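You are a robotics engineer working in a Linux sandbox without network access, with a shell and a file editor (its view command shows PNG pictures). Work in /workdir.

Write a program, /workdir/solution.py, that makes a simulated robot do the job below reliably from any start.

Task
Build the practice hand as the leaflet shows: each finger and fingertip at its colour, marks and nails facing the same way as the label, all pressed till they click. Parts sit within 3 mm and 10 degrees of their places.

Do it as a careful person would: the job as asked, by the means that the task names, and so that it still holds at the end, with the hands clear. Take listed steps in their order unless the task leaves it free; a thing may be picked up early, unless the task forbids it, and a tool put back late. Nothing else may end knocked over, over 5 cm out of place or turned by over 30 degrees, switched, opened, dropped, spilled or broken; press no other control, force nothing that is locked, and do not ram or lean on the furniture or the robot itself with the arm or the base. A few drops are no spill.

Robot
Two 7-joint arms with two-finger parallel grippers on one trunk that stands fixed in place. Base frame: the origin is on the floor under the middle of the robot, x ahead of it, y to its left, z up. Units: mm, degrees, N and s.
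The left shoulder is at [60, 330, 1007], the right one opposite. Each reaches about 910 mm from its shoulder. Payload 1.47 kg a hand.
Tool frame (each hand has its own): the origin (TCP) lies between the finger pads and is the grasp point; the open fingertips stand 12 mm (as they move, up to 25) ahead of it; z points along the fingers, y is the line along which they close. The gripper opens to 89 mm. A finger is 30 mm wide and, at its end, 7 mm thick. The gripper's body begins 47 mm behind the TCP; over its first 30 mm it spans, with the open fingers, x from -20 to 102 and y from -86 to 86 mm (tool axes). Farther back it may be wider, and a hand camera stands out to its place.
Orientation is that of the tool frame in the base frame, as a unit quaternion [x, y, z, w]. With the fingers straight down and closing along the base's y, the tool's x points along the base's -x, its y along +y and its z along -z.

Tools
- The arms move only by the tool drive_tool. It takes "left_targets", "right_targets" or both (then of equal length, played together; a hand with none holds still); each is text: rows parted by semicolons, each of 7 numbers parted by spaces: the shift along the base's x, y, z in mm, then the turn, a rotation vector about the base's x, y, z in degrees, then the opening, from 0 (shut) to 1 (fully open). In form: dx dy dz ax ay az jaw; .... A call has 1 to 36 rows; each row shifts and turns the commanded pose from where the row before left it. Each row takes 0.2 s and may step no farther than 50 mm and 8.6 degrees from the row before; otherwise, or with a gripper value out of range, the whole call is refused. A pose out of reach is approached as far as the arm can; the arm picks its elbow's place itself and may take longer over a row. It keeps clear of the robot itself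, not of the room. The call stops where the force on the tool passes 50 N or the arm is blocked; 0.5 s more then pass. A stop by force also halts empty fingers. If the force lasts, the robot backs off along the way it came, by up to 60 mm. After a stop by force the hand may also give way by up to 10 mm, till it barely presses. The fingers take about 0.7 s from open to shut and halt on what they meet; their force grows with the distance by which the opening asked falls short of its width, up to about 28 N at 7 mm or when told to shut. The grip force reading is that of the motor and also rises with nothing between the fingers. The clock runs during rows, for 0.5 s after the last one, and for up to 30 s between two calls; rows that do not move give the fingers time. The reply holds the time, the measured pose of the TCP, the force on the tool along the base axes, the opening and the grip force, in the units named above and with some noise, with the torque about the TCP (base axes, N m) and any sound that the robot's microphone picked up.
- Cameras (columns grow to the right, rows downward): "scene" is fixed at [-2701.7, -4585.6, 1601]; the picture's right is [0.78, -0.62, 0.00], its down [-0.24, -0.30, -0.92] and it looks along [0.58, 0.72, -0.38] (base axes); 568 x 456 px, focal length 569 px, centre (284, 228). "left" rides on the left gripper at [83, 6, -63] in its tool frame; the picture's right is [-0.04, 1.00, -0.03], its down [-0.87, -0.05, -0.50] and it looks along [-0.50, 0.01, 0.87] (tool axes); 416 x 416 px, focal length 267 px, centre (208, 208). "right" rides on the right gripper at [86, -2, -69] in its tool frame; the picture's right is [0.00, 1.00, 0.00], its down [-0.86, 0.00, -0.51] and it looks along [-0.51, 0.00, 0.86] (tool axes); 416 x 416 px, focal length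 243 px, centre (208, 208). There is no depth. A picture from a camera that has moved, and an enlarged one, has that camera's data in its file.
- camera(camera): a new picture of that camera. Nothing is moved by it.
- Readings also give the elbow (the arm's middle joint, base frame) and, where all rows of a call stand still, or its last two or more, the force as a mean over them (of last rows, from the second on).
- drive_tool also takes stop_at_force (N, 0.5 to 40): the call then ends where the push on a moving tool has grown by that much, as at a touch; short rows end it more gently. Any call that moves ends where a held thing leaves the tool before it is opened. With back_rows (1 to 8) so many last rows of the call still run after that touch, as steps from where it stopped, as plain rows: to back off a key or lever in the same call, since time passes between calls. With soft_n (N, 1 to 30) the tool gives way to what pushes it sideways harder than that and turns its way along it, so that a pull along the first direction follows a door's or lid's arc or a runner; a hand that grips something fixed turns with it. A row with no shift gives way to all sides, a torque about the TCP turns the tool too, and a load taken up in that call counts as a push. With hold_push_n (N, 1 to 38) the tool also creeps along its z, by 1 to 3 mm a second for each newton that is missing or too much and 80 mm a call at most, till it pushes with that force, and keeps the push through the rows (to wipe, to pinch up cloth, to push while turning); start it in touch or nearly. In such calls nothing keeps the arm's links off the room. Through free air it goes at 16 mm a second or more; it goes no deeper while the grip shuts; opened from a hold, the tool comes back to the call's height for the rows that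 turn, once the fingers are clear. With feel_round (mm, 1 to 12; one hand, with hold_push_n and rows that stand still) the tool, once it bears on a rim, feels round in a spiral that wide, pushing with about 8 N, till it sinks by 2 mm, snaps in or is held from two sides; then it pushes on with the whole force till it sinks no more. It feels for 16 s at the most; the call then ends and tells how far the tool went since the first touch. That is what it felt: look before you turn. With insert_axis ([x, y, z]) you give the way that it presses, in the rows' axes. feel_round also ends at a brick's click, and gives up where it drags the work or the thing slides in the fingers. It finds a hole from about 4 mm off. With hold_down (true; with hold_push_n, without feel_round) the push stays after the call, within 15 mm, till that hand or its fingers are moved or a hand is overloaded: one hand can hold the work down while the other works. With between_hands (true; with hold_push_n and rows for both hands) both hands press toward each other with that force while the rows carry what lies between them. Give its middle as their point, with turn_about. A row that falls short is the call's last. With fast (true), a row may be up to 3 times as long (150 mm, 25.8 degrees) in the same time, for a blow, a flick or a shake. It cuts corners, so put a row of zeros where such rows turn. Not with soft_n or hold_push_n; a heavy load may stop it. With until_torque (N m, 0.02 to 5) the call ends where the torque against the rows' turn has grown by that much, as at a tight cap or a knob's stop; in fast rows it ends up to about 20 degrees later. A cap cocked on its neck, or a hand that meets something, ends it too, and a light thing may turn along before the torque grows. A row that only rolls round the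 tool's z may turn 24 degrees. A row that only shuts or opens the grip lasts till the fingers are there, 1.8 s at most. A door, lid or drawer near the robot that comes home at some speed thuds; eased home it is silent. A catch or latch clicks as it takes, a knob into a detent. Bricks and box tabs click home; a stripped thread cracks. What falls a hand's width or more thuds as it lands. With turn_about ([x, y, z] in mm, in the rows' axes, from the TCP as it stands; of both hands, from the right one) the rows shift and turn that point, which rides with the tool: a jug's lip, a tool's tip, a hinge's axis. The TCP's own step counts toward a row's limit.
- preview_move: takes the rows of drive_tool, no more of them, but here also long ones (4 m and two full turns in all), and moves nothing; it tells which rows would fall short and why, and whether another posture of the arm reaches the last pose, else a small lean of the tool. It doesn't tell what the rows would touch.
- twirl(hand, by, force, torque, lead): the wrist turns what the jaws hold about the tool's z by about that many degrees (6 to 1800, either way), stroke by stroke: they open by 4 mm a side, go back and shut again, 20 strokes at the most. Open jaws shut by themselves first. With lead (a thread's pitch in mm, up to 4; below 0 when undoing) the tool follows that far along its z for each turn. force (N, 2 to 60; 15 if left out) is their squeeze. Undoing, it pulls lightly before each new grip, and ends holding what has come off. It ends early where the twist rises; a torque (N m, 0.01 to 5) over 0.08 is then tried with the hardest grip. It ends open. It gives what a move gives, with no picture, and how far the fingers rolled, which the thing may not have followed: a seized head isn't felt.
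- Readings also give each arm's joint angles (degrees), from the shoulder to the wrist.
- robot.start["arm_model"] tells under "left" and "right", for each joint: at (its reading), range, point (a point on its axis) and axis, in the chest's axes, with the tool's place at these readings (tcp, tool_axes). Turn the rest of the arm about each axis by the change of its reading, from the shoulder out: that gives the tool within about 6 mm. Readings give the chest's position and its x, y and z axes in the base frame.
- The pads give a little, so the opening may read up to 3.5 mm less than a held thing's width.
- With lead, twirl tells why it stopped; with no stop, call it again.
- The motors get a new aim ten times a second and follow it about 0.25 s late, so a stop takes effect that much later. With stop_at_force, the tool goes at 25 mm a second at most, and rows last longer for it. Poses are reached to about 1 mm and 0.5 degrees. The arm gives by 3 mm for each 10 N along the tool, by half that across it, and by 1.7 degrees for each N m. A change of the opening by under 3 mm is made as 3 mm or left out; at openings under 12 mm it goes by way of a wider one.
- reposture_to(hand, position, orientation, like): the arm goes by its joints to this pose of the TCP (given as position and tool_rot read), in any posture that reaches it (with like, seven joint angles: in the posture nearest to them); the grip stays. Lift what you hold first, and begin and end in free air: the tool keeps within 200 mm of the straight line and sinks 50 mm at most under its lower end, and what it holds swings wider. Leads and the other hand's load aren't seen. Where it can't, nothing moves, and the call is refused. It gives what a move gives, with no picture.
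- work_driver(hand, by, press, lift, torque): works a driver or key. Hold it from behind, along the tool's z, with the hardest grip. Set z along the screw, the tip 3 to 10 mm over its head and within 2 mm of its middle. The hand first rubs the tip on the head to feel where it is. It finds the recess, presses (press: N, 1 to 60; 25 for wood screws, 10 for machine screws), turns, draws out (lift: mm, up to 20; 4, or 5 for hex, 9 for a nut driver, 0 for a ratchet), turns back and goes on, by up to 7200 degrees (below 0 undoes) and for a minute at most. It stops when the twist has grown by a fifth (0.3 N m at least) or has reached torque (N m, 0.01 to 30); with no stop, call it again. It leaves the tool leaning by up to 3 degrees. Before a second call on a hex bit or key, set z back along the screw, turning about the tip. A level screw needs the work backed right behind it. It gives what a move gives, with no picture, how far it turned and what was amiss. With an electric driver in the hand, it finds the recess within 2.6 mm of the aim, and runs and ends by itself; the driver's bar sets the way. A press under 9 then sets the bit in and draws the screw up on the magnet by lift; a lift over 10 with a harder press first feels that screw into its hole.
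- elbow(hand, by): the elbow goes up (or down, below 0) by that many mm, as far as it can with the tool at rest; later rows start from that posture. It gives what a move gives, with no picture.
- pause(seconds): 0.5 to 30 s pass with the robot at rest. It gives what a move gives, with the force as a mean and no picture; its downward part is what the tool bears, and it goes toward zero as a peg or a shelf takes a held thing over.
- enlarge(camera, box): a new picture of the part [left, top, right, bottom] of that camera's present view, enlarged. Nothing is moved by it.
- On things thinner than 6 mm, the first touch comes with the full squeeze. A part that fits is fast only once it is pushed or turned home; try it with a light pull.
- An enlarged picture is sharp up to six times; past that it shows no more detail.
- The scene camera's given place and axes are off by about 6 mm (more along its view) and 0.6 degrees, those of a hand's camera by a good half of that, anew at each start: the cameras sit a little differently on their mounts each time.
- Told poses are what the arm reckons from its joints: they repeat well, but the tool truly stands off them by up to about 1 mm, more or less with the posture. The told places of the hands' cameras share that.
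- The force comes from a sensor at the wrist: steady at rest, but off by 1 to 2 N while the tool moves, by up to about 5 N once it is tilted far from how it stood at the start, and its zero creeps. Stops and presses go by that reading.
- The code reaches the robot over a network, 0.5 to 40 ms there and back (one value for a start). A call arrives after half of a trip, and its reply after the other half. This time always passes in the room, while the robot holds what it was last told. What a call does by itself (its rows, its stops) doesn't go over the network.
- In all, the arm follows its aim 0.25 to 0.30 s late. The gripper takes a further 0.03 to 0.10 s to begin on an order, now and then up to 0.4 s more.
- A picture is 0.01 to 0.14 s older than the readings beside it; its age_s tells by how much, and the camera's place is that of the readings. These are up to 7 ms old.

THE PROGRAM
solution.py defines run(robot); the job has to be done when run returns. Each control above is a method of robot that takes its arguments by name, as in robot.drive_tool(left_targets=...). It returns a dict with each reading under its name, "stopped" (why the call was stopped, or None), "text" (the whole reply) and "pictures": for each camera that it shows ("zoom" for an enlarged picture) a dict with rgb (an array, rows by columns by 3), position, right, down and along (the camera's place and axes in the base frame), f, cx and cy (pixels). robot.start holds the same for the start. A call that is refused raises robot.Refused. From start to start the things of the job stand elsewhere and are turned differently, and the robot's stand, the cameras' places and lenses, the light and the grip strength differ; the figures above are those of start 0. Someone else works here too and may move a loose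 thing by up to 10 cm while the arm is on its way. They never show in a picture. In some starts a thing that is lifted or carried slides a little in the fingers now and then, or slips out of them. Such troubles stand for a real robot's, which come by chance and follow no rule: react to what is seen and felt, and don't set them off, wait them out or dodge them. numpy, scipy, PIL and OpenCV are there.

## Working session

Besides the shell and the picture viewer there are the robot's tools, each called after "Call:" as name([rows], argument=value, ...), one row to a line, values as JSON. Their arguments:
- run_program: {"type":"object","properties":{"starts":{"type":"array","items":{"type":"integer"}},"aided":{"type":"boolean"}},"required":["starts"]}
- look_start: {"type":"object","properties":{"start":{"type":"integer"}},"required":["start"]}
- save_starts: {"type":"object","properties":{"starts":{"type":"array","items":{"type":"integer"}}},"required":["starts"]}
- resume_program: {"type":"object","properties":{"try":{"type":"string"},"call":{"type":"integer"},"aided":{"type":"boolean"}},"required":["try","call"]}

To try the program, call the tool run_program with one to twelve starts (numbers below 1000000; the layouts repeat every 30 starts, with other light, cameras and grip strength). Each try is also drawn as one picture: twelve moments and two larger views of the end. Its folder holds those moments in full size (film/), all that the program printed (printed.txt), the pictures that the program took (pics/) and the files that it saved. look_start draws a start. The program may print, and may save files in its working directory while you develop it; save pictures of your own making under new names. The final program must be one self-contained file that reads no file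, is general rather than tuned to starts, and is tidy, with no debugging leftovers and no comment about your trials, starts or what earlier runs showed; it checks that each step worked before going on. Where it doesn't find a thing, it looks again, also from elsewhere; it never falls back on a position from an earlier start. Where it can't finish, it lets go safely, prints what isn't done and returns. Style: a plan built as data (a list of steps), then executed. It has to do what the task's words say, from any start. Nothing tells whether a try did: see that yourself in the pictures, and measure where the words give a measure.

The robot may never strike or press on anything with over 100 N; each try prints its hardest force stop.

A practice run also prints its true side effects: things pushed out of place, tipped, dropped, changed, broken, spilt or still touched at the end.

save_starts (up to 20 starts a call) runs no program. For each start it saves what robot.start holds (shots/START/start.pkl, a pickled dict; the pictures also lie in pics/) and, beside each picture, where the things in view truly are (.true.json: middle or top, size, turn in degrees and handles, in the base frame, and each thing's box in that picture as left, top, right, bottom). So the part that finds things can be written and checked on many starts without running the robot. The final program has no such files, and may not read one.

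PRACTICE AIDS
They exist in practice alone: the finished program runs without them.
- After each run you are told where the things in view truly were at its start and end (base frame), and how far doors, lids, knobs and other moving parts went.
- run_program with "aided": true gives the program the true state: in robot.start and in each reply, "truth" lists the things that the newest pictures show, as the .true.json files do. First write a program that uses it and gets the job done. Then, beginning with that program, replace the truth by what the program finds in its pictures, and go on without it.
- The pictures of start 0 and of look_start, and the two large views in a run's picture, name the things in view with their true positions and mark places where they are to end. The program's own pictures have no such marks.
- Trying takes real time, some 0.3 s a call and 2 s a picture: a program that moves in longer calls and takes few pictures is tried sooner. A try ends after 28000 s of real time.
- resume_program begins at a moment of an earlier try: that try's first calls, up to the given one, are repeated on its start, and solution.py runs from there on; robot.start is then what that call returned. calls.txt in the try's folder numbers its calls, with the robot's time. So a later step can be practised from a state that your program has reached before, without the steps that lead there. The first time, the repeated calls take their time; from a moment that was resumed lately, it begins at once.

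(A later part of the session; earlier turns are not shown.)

Call:
run_program(starts=[312,313,314,315,316,317,318,319,320,321,322,323])

```text
start 312: the program ran to its end; ended at 1336 s after 573 calls; force stops 0; side effects: none; picture: runs/067_start312/film.png
truly, at the start (base frame, mm): practice hand stand middle [640.0, 283.0, 777.0], turned -67.0 degrees; plastic palm middle [544.0, 430.0, 776.0], turned -91.0 degrees; plastic thumb middle [664.0, -82.0, 768.0], turned -93.0 degrees; plastic index finger middle [648.0, 138.0, 769.0], turned -169.0 degrees; plastic long finger middle [689.0, 89.0, 801.0], turned 87.0 degrees; plastic ring finger middle [704.0, -59.0, 798.0], turned 98.0 degrees; plastic little finger middle [658.0, 31.0, 768.0], turned -31.0 degrees; red fingertip middle [590.0, 92.0, 768.0], turned -135.0 degrees; yellow fingertip middle [555.0, -89.0, 762.0], turned -174.0 degrees; teal fingertip middle [552.0, 157.0, 762.0], turned -31.0 degrees; purple fingertip middle [586.0, -38.0, 768.0], turned -84.0 degrees; pink fingertip middle [571.0, 35.0, 768.0], turned -150.0 degrees; pink parts board middle [654.0, 35.0, 763.0], turned -84.0 degrees; grey parts board middle [587.0, 471.0, 763.0], turned -110.0 degrees
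truly, at the end (base frame, mm): practice hand stand middle [640.0, 285.0, 777.0], turned -64.0 degrees; plastic palm middle [633.0, 300.0, 834.0], turned -64.0 degrees; plastic thumb middle [611.0, 346.0, 861.0], turned -65.0 degrees; plastic index finger middle [625.0, 316.0, 913.0], turned -66.0 degrees; plastic long finger middle [635.0, 296.0, 918.0], turned -64.0 degrees; plastic ring finger middle [645.0, 275.0, 915.0], turned -64.0 degrees; plastic little finger middle [655.0, 254.0, 908.0], turned -63.0 degrees; red fingertip middle [611.0, 346.0, 898.0], turned -65.0 degrees; yellow fingertip middle [625.0, 317.0, 958.0], turned -65.0 degrees; teal fingertip middle [635.0, 296.0, 967.0], turned -65.0 degrees; purple fingertip middle [645.0, 275.0, 962.0], turned -64.0 degrees; pink fingertip middle [655.0, 254.0, 947.0], turned -65.0 degrees; grey parts board middle [587.0, 471.0, 763.0], turned -110.0 degrees
All steps are done.

start 313: the program ran to its end; ended at 926 s after 395 calls; force stops 0; side effects: none; picture: runs/067_start313/film.png
truly, at the start (base frame, mm): practice hand stand middle [652.0, -29.0, 778.0], turned -71.0 degrees; plastic palm middle [722.0, 100.0, 817.0], turned 165.0 degrees; plastic thumb middle [738.0, -189.0, 764.0], turned -171.0 degrees; plastic index finger middle [618.0, -220.0, 796.0], turned 67.0 degrees; plastic long finger middle [612.0, -367.0, 802.0], turned -101.0 degrees; plastic ring finger middle [651.0, -171.0, 799.0], turned -107.0 degrees; plastic little finger middle [700.0, -317.0, 764.0], turned -64.0 degrees; red fingertip middle [573.0, -209.0, 778.0], turned 78.0 degrees; yellow fingertip middle [561.0, -361.0, 769.0], turned 74.0 degrees; teal fingertip middle [580.0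, -294.0, 769.0], turned 20.0 degrees; purple fingertip middle [582.0, -170.0, 769.0], turned -102.0 degrees; pink fingertip middle [534.0, -233.0, 769.0], turned 37.0 degrees; pink parts board middle [592.0, -262.0, 764.0], turned -101.0 degrees
truly, at the end (base frame, mm): practice hand stand middle [652.0, -29.0, 778.0], turned -71.0 degrees; plastic palm middle [646.0, -14.0, 835.0], turned -71.0 degrees; plastic thumb middle [629.0, 34.0, 862.0], turned -70.0 degrees; plastic index finger middle [640.0, 4.0, 914.0], turned -71.0 degrees; plastic long finger middle [648.0, -18.0, 919.0], turned -72.0 degrees; plastic ring finger middle [655.0, -40.0, 916.0], turned -71.0 degrees; plastic little finger middle [663.0, -61.0, 909.0], turned -72.0 degrees; red fingertip middle [629.0, 34.0, 898.0], turned -69.0 degrees; yellow fingertip middle [640.0, 4.0, 959.0], turned -70.0 degrees; teal fingertip middle [647.0, -18.0, 968.0], turned -71.0 degrees; purple fingertip middle [655.0, -40.0, 962.0], turned -71.0 degrees; pink fingertip middle [663.0, -61.0, 948.0], turned -71.0 degrees
truly, parts that move: acetone pump slides from 0 (shut) to 8 (open) mm: -0 at the start, -0 to -0 on the way, -0 at the end
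All steps are done.

start 314: the program ran to its end; ended at 1334 s after 588 calls; force stops 0; side effects: none; picture: runs/067_start314/film.png
truly, at the start (base frame, mm): practice hand stand middle [698.0, 1.0, 790.0], turned -69.0 degrees; plastic palm middle [749.0, 256.0, 790.0], turned -111.0 degrees; plastic thumb middle [533.0, -321.0, 782.0], turned 65.0 degrees; plastic index finger middle [627.0, -120.0, 782.0], turned 130.0 degrees; plastic long finger middle [632.0, -329.0, 814.0], turned -101.0 degrees; plastic ring finger middle [661.0, -181.0, 812.0], turned 88.0 degrees; plastic little finger middle [687.0, -226.0, 782.0], turned -47.0 degrees; red fingertip middle [547.0, -191.0, 781.0], turned -27.0 degrees; yellow fingertip middle [561.0, -130.0, 781.0], turned -69.0 degrees; teal fingertip middle [605.0, -207.0, 781.0], turned -106.0 degrees; purple fingertip middle [537.0, -238.0, 781.0], turned -142.0 degrees; pink fingertip middle [587.0, -261.0, 781.0], turned -152.0 degrees; pink parts board middle [612.0, -223.0, 777.0], turned -101.0 degrees; grey parts board middle [746.0, 187.0, 776.0], turned -91.0 degrees
truly, at the end (base frame, mm): practice hand stand middle [664.0, -21.0, 790.0], turned -60.0 degrees; plastic palm middle [656.0, -7.0, 847.0], turned -60.0 degrees; plastic thumb middle [631.0, 37.0, 875.0], turned -61.0 degrees; plastic index finger middle [647.0, 9.0, 927.0], turned -61.0 degrees; plastic long finger middle [658.0, -11.0, 932.0], turned -63.0 degrees; plastic ring finger middle [670.0, -31.0, 929.0], turned -60.0 degrees; plastic little finger middle [681.0, -51.0, 922.0], turned -62.0 degrees; red fingertip middle [630.0, 37.0, 911.0], turned -61.0 degrees; yellow fingertip middle [646.0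, 9.0, 971.0], turned -60.0 degrees; teal fingertip middle [658.0, -11.0, 980.0], turned -66.0 degrees; purple fingertip middle [670.0, -32.0, 976.0], turned -59.0 degrees; pink fingertip middle [681.0, -51.0, 960.0], turned -60.0 degrees
All steps are done.

start 315: the program ran to its end; ended at 1500 s after 639 calls; force stops 0; side effects: none; picture: runs/067_start315/film.png
truly, at the start (base frame, mm): practice hand stand middle [695.0, 114.0, 789.0], turned 165.0 degrees; plastic palm middle [644.0, 419.0, 789.0], turned -53.0 degrees; plastic thumb middle [779.0, -83.0, 775.0], turned 145.0 degrees; plastic index finger middle [720.0, -14.0, 781.0], turned -3.0 degrees; plastic long finger middle [703.0, -229.0, 813.0], turned 93.0 degrees; plastic ring finger middle [696.0, -79.0, 811.0], turned -87.0 degrees; plastic little finger middle [734.0, -159.0, 781.0], turned -140.0 degrees; red fingertip middle [617.0, -22.0, 780.0], turned 54.0 degrees; yellow fingertip middle [654.0, -204.0, 780.0], turned 62.0 degrees; teal fingertip middle [585.0, -130.0, 780.0], turned -83.0 degrees; purple fingertip middle [607.0, -201.0, 790.0], turned 96.0 degrees; pink fingertip middle [631.0, -58.0, 780.0], turned 123.0 degrees; pink parts board middle [658.0, -131.0, 776.0], turned -87.0 degrees; grey parts board middle [690.0, 359.0, 775.0], turned -98.0 degrees
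truly, at the end (base frame, mm): practice hand stand middle [659.0, 131.0, 789.0], turned 162.0 degrees; plastic palm middle [674.0, 127.0, 846.0], turned 162.0 degrees; plastic index finger middle [692.0, 121.0, 926.0], turned 161.0 degrees; plastic long finger middle [670.0, 128.0, 930.0], turned 163.0 degrees; plastic ring finger middle [648.0, 135.0, 928.0], turned 163.0 degrees; plastic little finger middle [626.0, 142.0, 920.0], turned 163.0 degrees; red fingertip middle [723.0, 111.0, 910.0], turned 162.0 degrees; yellow fingertip middle [692.0, 121.0, 970.0], turned 162.0 degrees; teal fingertip middle [670.0, 128.0, 979.0], turned 163.0 degrees; purple fingertip middle [648.0, 135.0, 974.0], turned 162.0 degrees; pink fingertip middle [626.0, 142.0, 959.0], turned 164.0 degrees
truly, parts that move: acetone pump slides from 0 (shut) to 8 (open) mm: -0 at the start, -0 to -0 on the way, -0 at the end
All steps are done.

start 316: the program ran to its end; ended at 1248 s after 541 calls; force stops 0; side effects: none; picture: runs/067_start316/film.png
truly, at the start (base frame, mm): practice hand stand middle [681.0, 228.0, 792.0], turned -27.0 degrees; plastic palm middle [635.0, 453.0, 791.0], turned 50.0 degrees; plastic thumb middle [600.0, -169.0, 777.0], turned -4.0 degrees; plastic index finger middle [631.0, 112.0, 783.0], turned 41.0 degrees; plastic long finger middle [687.0, 60.0, 816.0], turned 103.0 degrees; plastic ring finger middle [722.0, -86.0, 813.0], turned 108.0 degrees; plastic little finger middle [699.0, 12.0, 806.0], turned -83.0 degrees; red fingertip middle [607.0, 30.0, 792.0], turned 115.0 degrees; yellow fingertip middle [603.0, -46.0, 783.0], turned 94.0 degrees; teal fingertip middle [584.0, 97.0, 783.0], turned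 95.0 degrees; purple fingertip middle [613.0, -89.0, 783.0], turned -128.0 degrees; pink fingertip middle [598.0, -17.0, 792.0], turned 96.0 degrees; pink parts board middle [660.0, 2.0, 778.0], turned -77.0 degrees; grey parts board middle [623.0, 420.0, 778.0], turned -77.0 degrees
truly, at the end (base frame, mm): practice hand stand middle [681.0, 228.0, 792.0], turned -27.0 degrees; plastic palm middle [667.0, 235.0, 849.0], turned -26.0 degrees; plastic thumb middle [621.0, 258.0, 876.0], turned -27.0 degrees; plastic index finger middle [650.0, 244.0, 928.0], turned -25.0 degrees; plastic long finger middle [671.0, 233.0, 933.0], turned -27.0 degrees; plastic ring finger middle [692.0, 223.0, 930.0], turned -27.0 degrees; plastic little finger middle [712.0, 213.0, 923.0], turned -26.0 degrees; red fingertip middle [621.0, 258.0, 913.0], turned -27.0 degrees; yellow fingertip middle [650.0, 243.0, 973.0], turned -27.0 degrees; teal fingertip middle [671.0, 233.0, 982.0], turned -26.0 degrees; purple fingertip middle [691.0, 223.0, 976.0], turned -26.0 degrees; pink fingertip middle [712.0, 213.0, 961.0], turned -26.0 degrees
All steps are done.

start 317: the program ran to its end; ended at 1503 s after 655 calls; force stops 0; side effects: none; picture: runs/067_start317/film.png
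truly, at the start (base frame, mm): practice hand stand middle [592.0, 92.0, 774.0], turned 76.0 degrees; plastic palm middle [697.0, 332.0, 774.0], turned -154.0 degrees; plastic thumb middle [564.0, -255.0, 760.0], turned -106.0 degrees; plastic index finger middle [622.0, -33.0, 766.0], turned -101.0 degrees; plastic long finger middle [716.0, -237.0, 798.0], turned 98.0 degrees; plastic ring finger middle [694.0, -88.0, 796.0], turned -82.0 degrees; plastic little finger middle [732.0, -154.0, 766.0], turned 164.0 degrees; red fingertip middle [606.0, -111.0, 765.0], turned -173.0 degrees; yellow fingertip middle [574.0, -66.0, 765.0], turned -140.0 degrees; teal fingertip middle [624.0, -182.0, 765.0], turned 83.0 degrees; purple fingertip middle [562.0, -173.0, 759.0], turned 110.0 degrees; pink fingertip middle [615.0, -229.0, 765.0], turned 138.0 degrees; pink parts board middle [662.0, -144.0, 761.0], turned -82.0 degrees; grey parts board middle [674.0, 280.0, 760.0], turned -98.0 degrees
truly, at the end (base frame, mm): practice hand stand middle [592.0, 92.0, 774.0], turned 76.0 degrees; plastic palm middle [588.0, 77.0, 831.0], turned 76.0 degrees; plastic thumb middle [575.0, 27.0, 859.0], turned 77.0 degrees; plastic index finger middle [583.0, 59.0, 911.0], turned 74.0 degrees; plastic long finger middle [589.0, 81.0, 915.0], turned 75.0 degrees; plastic ring finger middle [594.0, 103.0, 913.0], turned 76.0 degrees; plastic little finger middle [600.0, 125.0, 905.0], turned 75.0 degrees; red fingertip middle [576.0, 27.0, 895.0], turned 77.0 degrees; yellow fingertip middle [583.0, 58.0, 955.0], turned 74.0 degrees; teal fingertip middle [589.0, 81.0, 964.0], turned 78.0 degrees; purple fingertip middle [595.0, 103.0, 959.0], turned 77.0 degrees; pink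 fingertip middle [600.0, 126.0, 944.0], turned 76.0 degrees
yellow finger: the yellow finger is no longer in the grip
teal tip: it has shifted in the grip
All steps are done.

start 318: the program ran to its end; ended at 1283 s after 557 calls; force stops 0; side effects: none; picture: runs/067_start318/film.png
truly, at the start (base frame, mm): practice hand stand middle [647.0, 114.0, 792.0], turned -105.0 degrees; plastic palm middle [632.0, 344.0, 791.0], turned 101.0 degrees; plastic thumb middle [551.0, -205.0, 784.0], turned 13.0 degrees; plastic index finger middle [729.0, -47.0, 778.0], turned 141.0 degrees; plastic long finger middle [611.0, -224.0, 816.0], turned -97.0 degrees; plastic ring finger middle [639.0, -76.0, 813.0], turned 79.0 degrees; plastic little finger middle [657.0, -174.0, 783.0], turned 158.0 degrees; red fingertip middle [580.0, -66.0, 783.0], turned 13.0 degrees; yellow fingertip middle [578.0, -200.0, 783.0], turned 69.0 degrees; teal fingertip middle [507.0, -185.0, 783.0], turned 144.0 degrees; purple fingertip middle [544.0, -5.0, 783.0], turned 57.0 degrees; pink fingertip middle [529.0, -73.0, 783.0], turned -88.0 degrees; pink parts board middle [590.0, -118.0, 778.0], turned -101.0 degrees
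truly, at the end (base frame, mm): practice hand stand middle [647.0, 114.0, 792.0], turned -105.0 degrees; plastic palm middle [651.0, 130.0, 849.0], turned -105.0 degrees; plastic thumb middle [664.0, 179.0, 877.0], turned -105.0 degrees; plastic index finger middle [656.0, 148.0, 929.0], turned -105.0 degrees; plastic long finger middle [650.0, 126.0, 933.0], turned -105.0 degrees; plastic ring finger middle [644.0, 103.0, 931.0], turned -104.0 degrees; plastic little finger middle [638.0, 81.0, 923.0], turned -106.0 degrees; red fingertip middle [664.0, 180.0, 913.0], turned -105.0 degrees; yellow fingertip middle [656.0, 148.0, 973.0], turned -104.0 degrees; teal fingertip middle [650.0, 126.0, 982.0], turned -105.0 degrees; purple fingertip middle [644.0, 103.0, 977.0], turned -104.0 degrees; pink fingertip middle [638.0, 81.0, 962.0], turned -106.0 degrees
All steps are done.

start 319: the program ran to its end; ended at 1492 s after 639 calls; force stops 0; side effects: none; picture: runs/067_start319/film.png
truly, at the start (base frame, mm): practice hand stand middle [720.0, 101.0, 777.0], turned -83.0 degrees; plastic palm middle [748.0, 227.0, 816.0], turned 167.0 degrees; plastic thumb middle [633.0, -317.0, 763.0], turned -98.0 degrees; plastic index finger middle [764.0, -17.0, 766.0], turned 48.0 degrees; plastic long finger middle [710.0, -215.0, 801.0], turned 86.0 degrees; plastic ring finger middle [708.0, -65.0, 798.0], turned 91.0 degrees; plastic little finger middle [680.0, -169.0, 768.0], turned 164.0 degrees; red fingertip middle [635.0, -177.0, 768.0], turned -115.0 degrees; yellow fingertip middle [681.0, -84.0, 768.0], turned 168.0 degrees; teal fingertip middle [595.0, -77.0, 768.0], turned -119.0 degrees; purple fingertip middle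 [597.0, -208.0, 768.0], turned 178.0 degrees; pink fingertip middle [669.0, -31.0, 768.0], turned 62.0 degrees; pink parts board middle [669.0, -116.0, 763.0], turned -89.0 degrees
truly, at the end (base frame, mm): practice hand stand middle [682.0, 107.0, 777.0], turned -90.0 degrees; plastic palm middle [683.0, 123.0, 834.0], turned -90.0 degrees; plastic thumb middle [683.0, 174.0, 861.0], turned -92.0 degrees; plastic index finger middle [683.0, 142.0, 913.0], turned -91.0 degrees; plastic long finger middle [683.0, 119.0, 918.0], turned -90.0 degrees; plastic ring finger middle [682.0, 96.0, 915.0], turned -90.0 degrees; plastic little finger middle [682.0, 73.0, 908.0], turned -90.0 degrees; red fingertip middle [683.0, 175.0, 898.0], turned -90.0 degrees; yellow fingertip middle [682.0, 142.0, 957.0], turned -91.0 degrees; teal fingertip middle [682.0, 119.0, 967.0], turned -90.0 degrees; purple fingertip middle [682.0, 95.0, 962.0], turned -90.0 degrees; pink fingertip middle [682.0, 72.0, 947.0], turned -90.0 degrees
truly, parts that move: acetone pump slides from 0 (shut) to 8 (open) mm: -0 at the start, -0 to -0 on the way, -0 at the end
yellow finger: it has shifted in the grip
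purple finger: it has shifted in the grip
All steps are done.

start 320: the program ran to its end; ended at 1380 s after 593 calls; force stops 0; side effects: none; picture: runs/067_start320/film.png
truly, at the start (base frame, mm): practice hand stand middle [599.0, 315.0, 783.0], turned 15.0 degrees; plastic palm middle [481.0, 566.0, 782.0], turned 39.0 degrees; plastic thumb middle [709.0, 57.0, 769.0], turned -68.0 degrees; plastic index finger middle [686.0, 169.0, 772.0], turned 69.0 degrees; plastic long finger middle [627.0, -2.0, 807.0], turned -80.0 degrees; plastic ring finger middle [623.0, 148.0, 804.0], turned -95.0 degrees; plastic little finger middle [624.0, 98.0, 797.0], turned 87.0 degrees; red fingertip middle [577.0, 144.0, 774.0], turned -64.0 degrees; yellow fingertip middle [590.0, -78.0, 768.0], turned -75.0 degrees; teal fingertip middle [584.0, 221.0, 774.0], turned 99.0 degrees; purple fingertip middle [585.0, 47.0, 774.0], turned 153.0 degrees; pink fingertip middle [572.0, 110.0, 774.0], turned -91.0 degrees; pink parts board middle [584.0, 97.0, 769.0], turned -89.0 degrees; grey parts board middle [514.0, 505.0, 769.0], turned -99.0 degrees; cotton pad middle [802.0, 36.0, 764.0], its own corners [[766.0, 59.0, 763.0], [776.0, 10.0, 763.0], [837.0, 14.0, 763.0], [827.0, 63.0, 763.0]], 100% lying open; cotton pad middle [814.0, -32.0, 763.0], its own corners [[775.0, -16.0, 763.0], [794.0, -62.0, 763.0], [853.0, -48.0, 763.0], [834.0, -1.0, 763.0]], 100% lying open
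truly, at the end (base frame, mm): practice hand stand middle [593.0, 313.0, 783.0], turned 8.0 degrees; plastic palm middle [578.0, 311.0, 840.0], turned 7.0 degrees; plastic thumb middle [527.0, 305.0, 868.0], turned 9.0 degrees; plastic index finger middle [559.0, 309.0, 920.0], turned 7.0 degrees; plastic long finger middle [582.0, 312.0, 924.0], turned 4.0 degrees; plastic ring finger middle [605.0, 314.0, 922.0], turned 7.0 degrees; plastic little finger middle [627.0, 317.0, 914.0], turned 6.0 degrees; red fingertip middle [526.0, 304.0, 904.0], turned 8.0 degrees; yellow fingertip middle [559.0, 308.0, 964.0], turned 8.0 degrees; teal fingertip middle [582.0, 311.0, 973.0], turned 8.0 degrees; purple fingertip middle [605.0, 314.0, 968.0], turned 7.0 degrees; pink fingertip middle [628.0, 317.0, 953.0], turned 6.0 degrees; grey parts board middle [514.0, 505.0, 769.0], turned -99.0 degrees
truly, parts that move: acetone pump slides from 0 (shut) to 8 (open) mm: -0 at the start, -0 to -0 on the way, -0 at the end
palm: there was no room to take it
yellow finger: it would not go in
All steps are done.

start 321: the program ran to its end; ended at 1486 s after 645 calls; force stops 0; side effects: none; picture: runs/067_start321/film.png
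truly, at the start (base frame, mm): practice hand stand middle [612.0, 41.0, 784.0], turned -82.0 degrees; plastic palm middle [609.0, 248.0, 781.0], turned 64.0 degrees; plastic thumb middle [606.0, -123.0, 775.0], turned -73.0 degrees; plastic index finger middle [690.0, -100.0, 803.0], turned 92.0 degrees; plastic long finger middle [670.0, -300.0, 807.0], turned -93.0 degrees; plastic ring finger middle [665.0, -155.0, 804.0], turned 91.0 degrees; plastic little finger middle [764.0, -248.0, 769.0], turned -32.0 degrees; red fingertip middle [655.0, -82.0, 775.0], turned -172.0 degrees; yellow fingertip middle [612.0, -363.0, 769.0], turned -45.0 degrees; teal fingertip middle [656.0, -246.0, 775.0], turned 110.0 degrees; purple fingertip middle [575.0, -169.0, 775.0], turned 176.0 degrees; pink fingertip middle [630.0, -155.0, 775.0], turned -153.0 degrees; pink parts board middle [653.0, -201.0, 770.0], turned -88.0 degrees; grey parts board middle [723.0, 235.0, 770.0], turned -131.0 degrees; gel brush middle [773.0, -110.0, 765.0], turned -90.0 degrees
truly, at the end (base frame, mm): practice hand stand middle [613.0, 41.0, 784.0], turned -82.0 degrees; plastic palm middle [610.0, 57.0, 841.0], turned -82.0 degrees; plastic thumb middle [603.0, 107.0, 869.0], turned -82.0 degrees; plastic index finger middle [608.0, 75.0, 921.0], turned -82.0 degrees; plastic long finger middle [611.0, 52.0, 925.0], turned -84.0 degrees; plastic ring finger middle [614.0, 30.0, 923.0], turned -83.0 degrees; plastic little finger middle [617.0, 7.0, 915.0], turned -79.0 degrees; red fingertip middle [603.0, 107.0, 905.0], turned -81.0 degrees; yellow fingertip middle [607.0, 75.0, 965.0], turned -83.0 degrees; teal fingertip middle [611.0, 52.0, 974.0], turned -83.0 degrees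; purple fingertip middle [614.0, 29.0, 969.0], turned -82.0 degrees; pink fingertip middle [617.0, 6.0, 954.0], turned -81.0 degrees
truly, parts that move: acetone pump slides from 0 (shut) to 8 (open) mm: -0 at the start, -0 to -0 on the way, -0 at the end
palm: it would not go in
palm: it would not go in
palm: it would not go in
palm: it would not go in
palm: it did not click
yellow finger: it has shifted in the grip
pink finger: the pink finger is no longer in the grip
teal tip: the teal tip is no longer in the grip
All steps are done.

start 322: the program ran to its end; ended at 1541 s after 673 calls; force stops 0; side effects: none; picture: runs/067_start322/film.png
truly, at the start (base frame, mm): practice hand stand middle [679.0, -3.0, 792.0], turned 144.0 degrees; plastic palm middle [729.0, 217.0, 791.0], turned 60.0 degrees; plastic thumb middle [659.0, -216.0, 783.0], turned -16.0 degrees; plastic index finger middle [779.0, -203.0, 777.0], turned 125.0 degrees; plastic long finger middle [684.0, -345.0, 816.0], turned -97.0 degrees; plastic ring finger middle [703.0, -196.0, 813.0], turned 85.0 degrees; plastic little finger middle [696.0, -246.0, 806.0], turned 173.0 degrees; red fingertip middle [576.0, -254.0, 783.0], turned -179.0 degrees; yellow fingertip middle [633.0, -383.0, 777.0], turned -100.0 degrees; teal fingertip middle [581.0, -170.0, 783.0], turned -118.0 degrees; purple fingertip middle [591.0, -136.0, 783.0], turned -5.0 degrees; pink fingertip middle [617.0, -236.0, 792.0], turned -97.0 degrees; pink parts board middle [657.0, -241.0, 778.0], turned -97.0 degrees
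truly, at the end (base frame, mm): practice hand stand middle [643.0, -15.0, 792.0], turned 141.0 degrees; plastic palm middle [655.0, -25.0, 849.0], turned 141.0 degrees; plastic thumb middle [695.0, -57.0, 876.0], turned 142.0 degrees; plastic index finger middle [670.0, -37.0, 928.0], turned 141.0 degrees; plastic long finger middle [652.0, -23.0, 933.0], turned 141.0 degrees; plastic ring finger middle [634.0, -8.0, 930.0], turned 142.0 degrees; plastic little finger middle [616.0, 6.0, 923.0], turned 141.0 degrees; red fingertip middle [695.0, -57.0, 912.0], turned 141.0 degrees; yellow fingertip middle [670.0, -37.0, 972.0], turned 141.0 degrees; teal fingertip middle [652.0, -22.0, 982.0], turned 141.0 degrees; purple fingertip middle [634.0, -8.0, 977.0], turned 142.0 degrees; pink fingertip middle [616.0, 6.0, 961.0], turned 142.0 degrees
truly, parts that move: acetone pump slides from 0 (shut) to 8 (open) mm: -0 at the start, -0 to -0 on the way, -0 at the end
yellow tip: there was no room to take it
All steps are done.

start 323: the program ran to its end; ended at 1603 s after 696 calls; force stops 0; side effects: none; picture: runs/067_start323/film.png
truly, at the start (base frame, mm): practice hand stand middle [709.0, 214.0, 791.0], turned 160.0 degrees; plastic palm middle [579.0, 471.0, 790.0], turned 155.0 degrees; plastic thumb middle [669.0, -77.0, 782.0], turned -47.0 degrees; plastic index finger middle [760.0, 59.0, 782.0], turned 176.0 degrees; plastic long finger middle [694.0, -126.0, 815.0], turned -99.0 degrees; plastic little finger middle [676.0, 6.0, 782.0], turned 136.0 degrees; red fingertip middle [644.0, 16.0, 791.0], turned 85.0 degrees; teal fingertip middle [590.0, 120.0, 776.0], turned 67.0 degrees; purple fingertip middle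 [608.0, 6.0, 782.0], turned 110.0 degrees; pink fingertip middle [633.0, -30.0, 782.0], turned 140.0 degrees; grey parts board middle [618.0, 432.0, 777.0], turned -59.0 degrees
truly, at the end (base frame, mm): practice hand stand middle [672.0, 215.0, 791.0], turned 170.0 degrees; plastic palm middle [687.0, 212.0, 848.0], turned 170.0 degrees; plastic thumb middle [738.0, 204.0, 875.0], turned 170.0 degrees; plastic index finger middle [706.0, 209.0, 927.0], turned 170.0 degrees; plastic long finger middle [683.0, 213.0, 932.0], turned 170.0 degrees; plastic ring finger middle [660.0, 217.0, 929.0], turned 170.0 degrees; plastic little finger middle [638.0, 221.0, 922.0], turned 170.0 degrees; red fingertip middle [738.0, 204.0, 912.0], turned 170.0 degrees; yellow fingertip middle [706.0, 210.0, 972.0], turned 170.0 degrees; teal fingertip middle [683.0, 213.0, 980.0], turned 170.0 degrees; purple fingertip middle [661.0, 217.0, 976.0], turned 166.0 degrees; pink fingertip middle [638.0, 221.0, 961.0], turned 170.0 degrees
yellow finger: there was no room to take it
pink finger: there was no room to take it
All steps are done.
```

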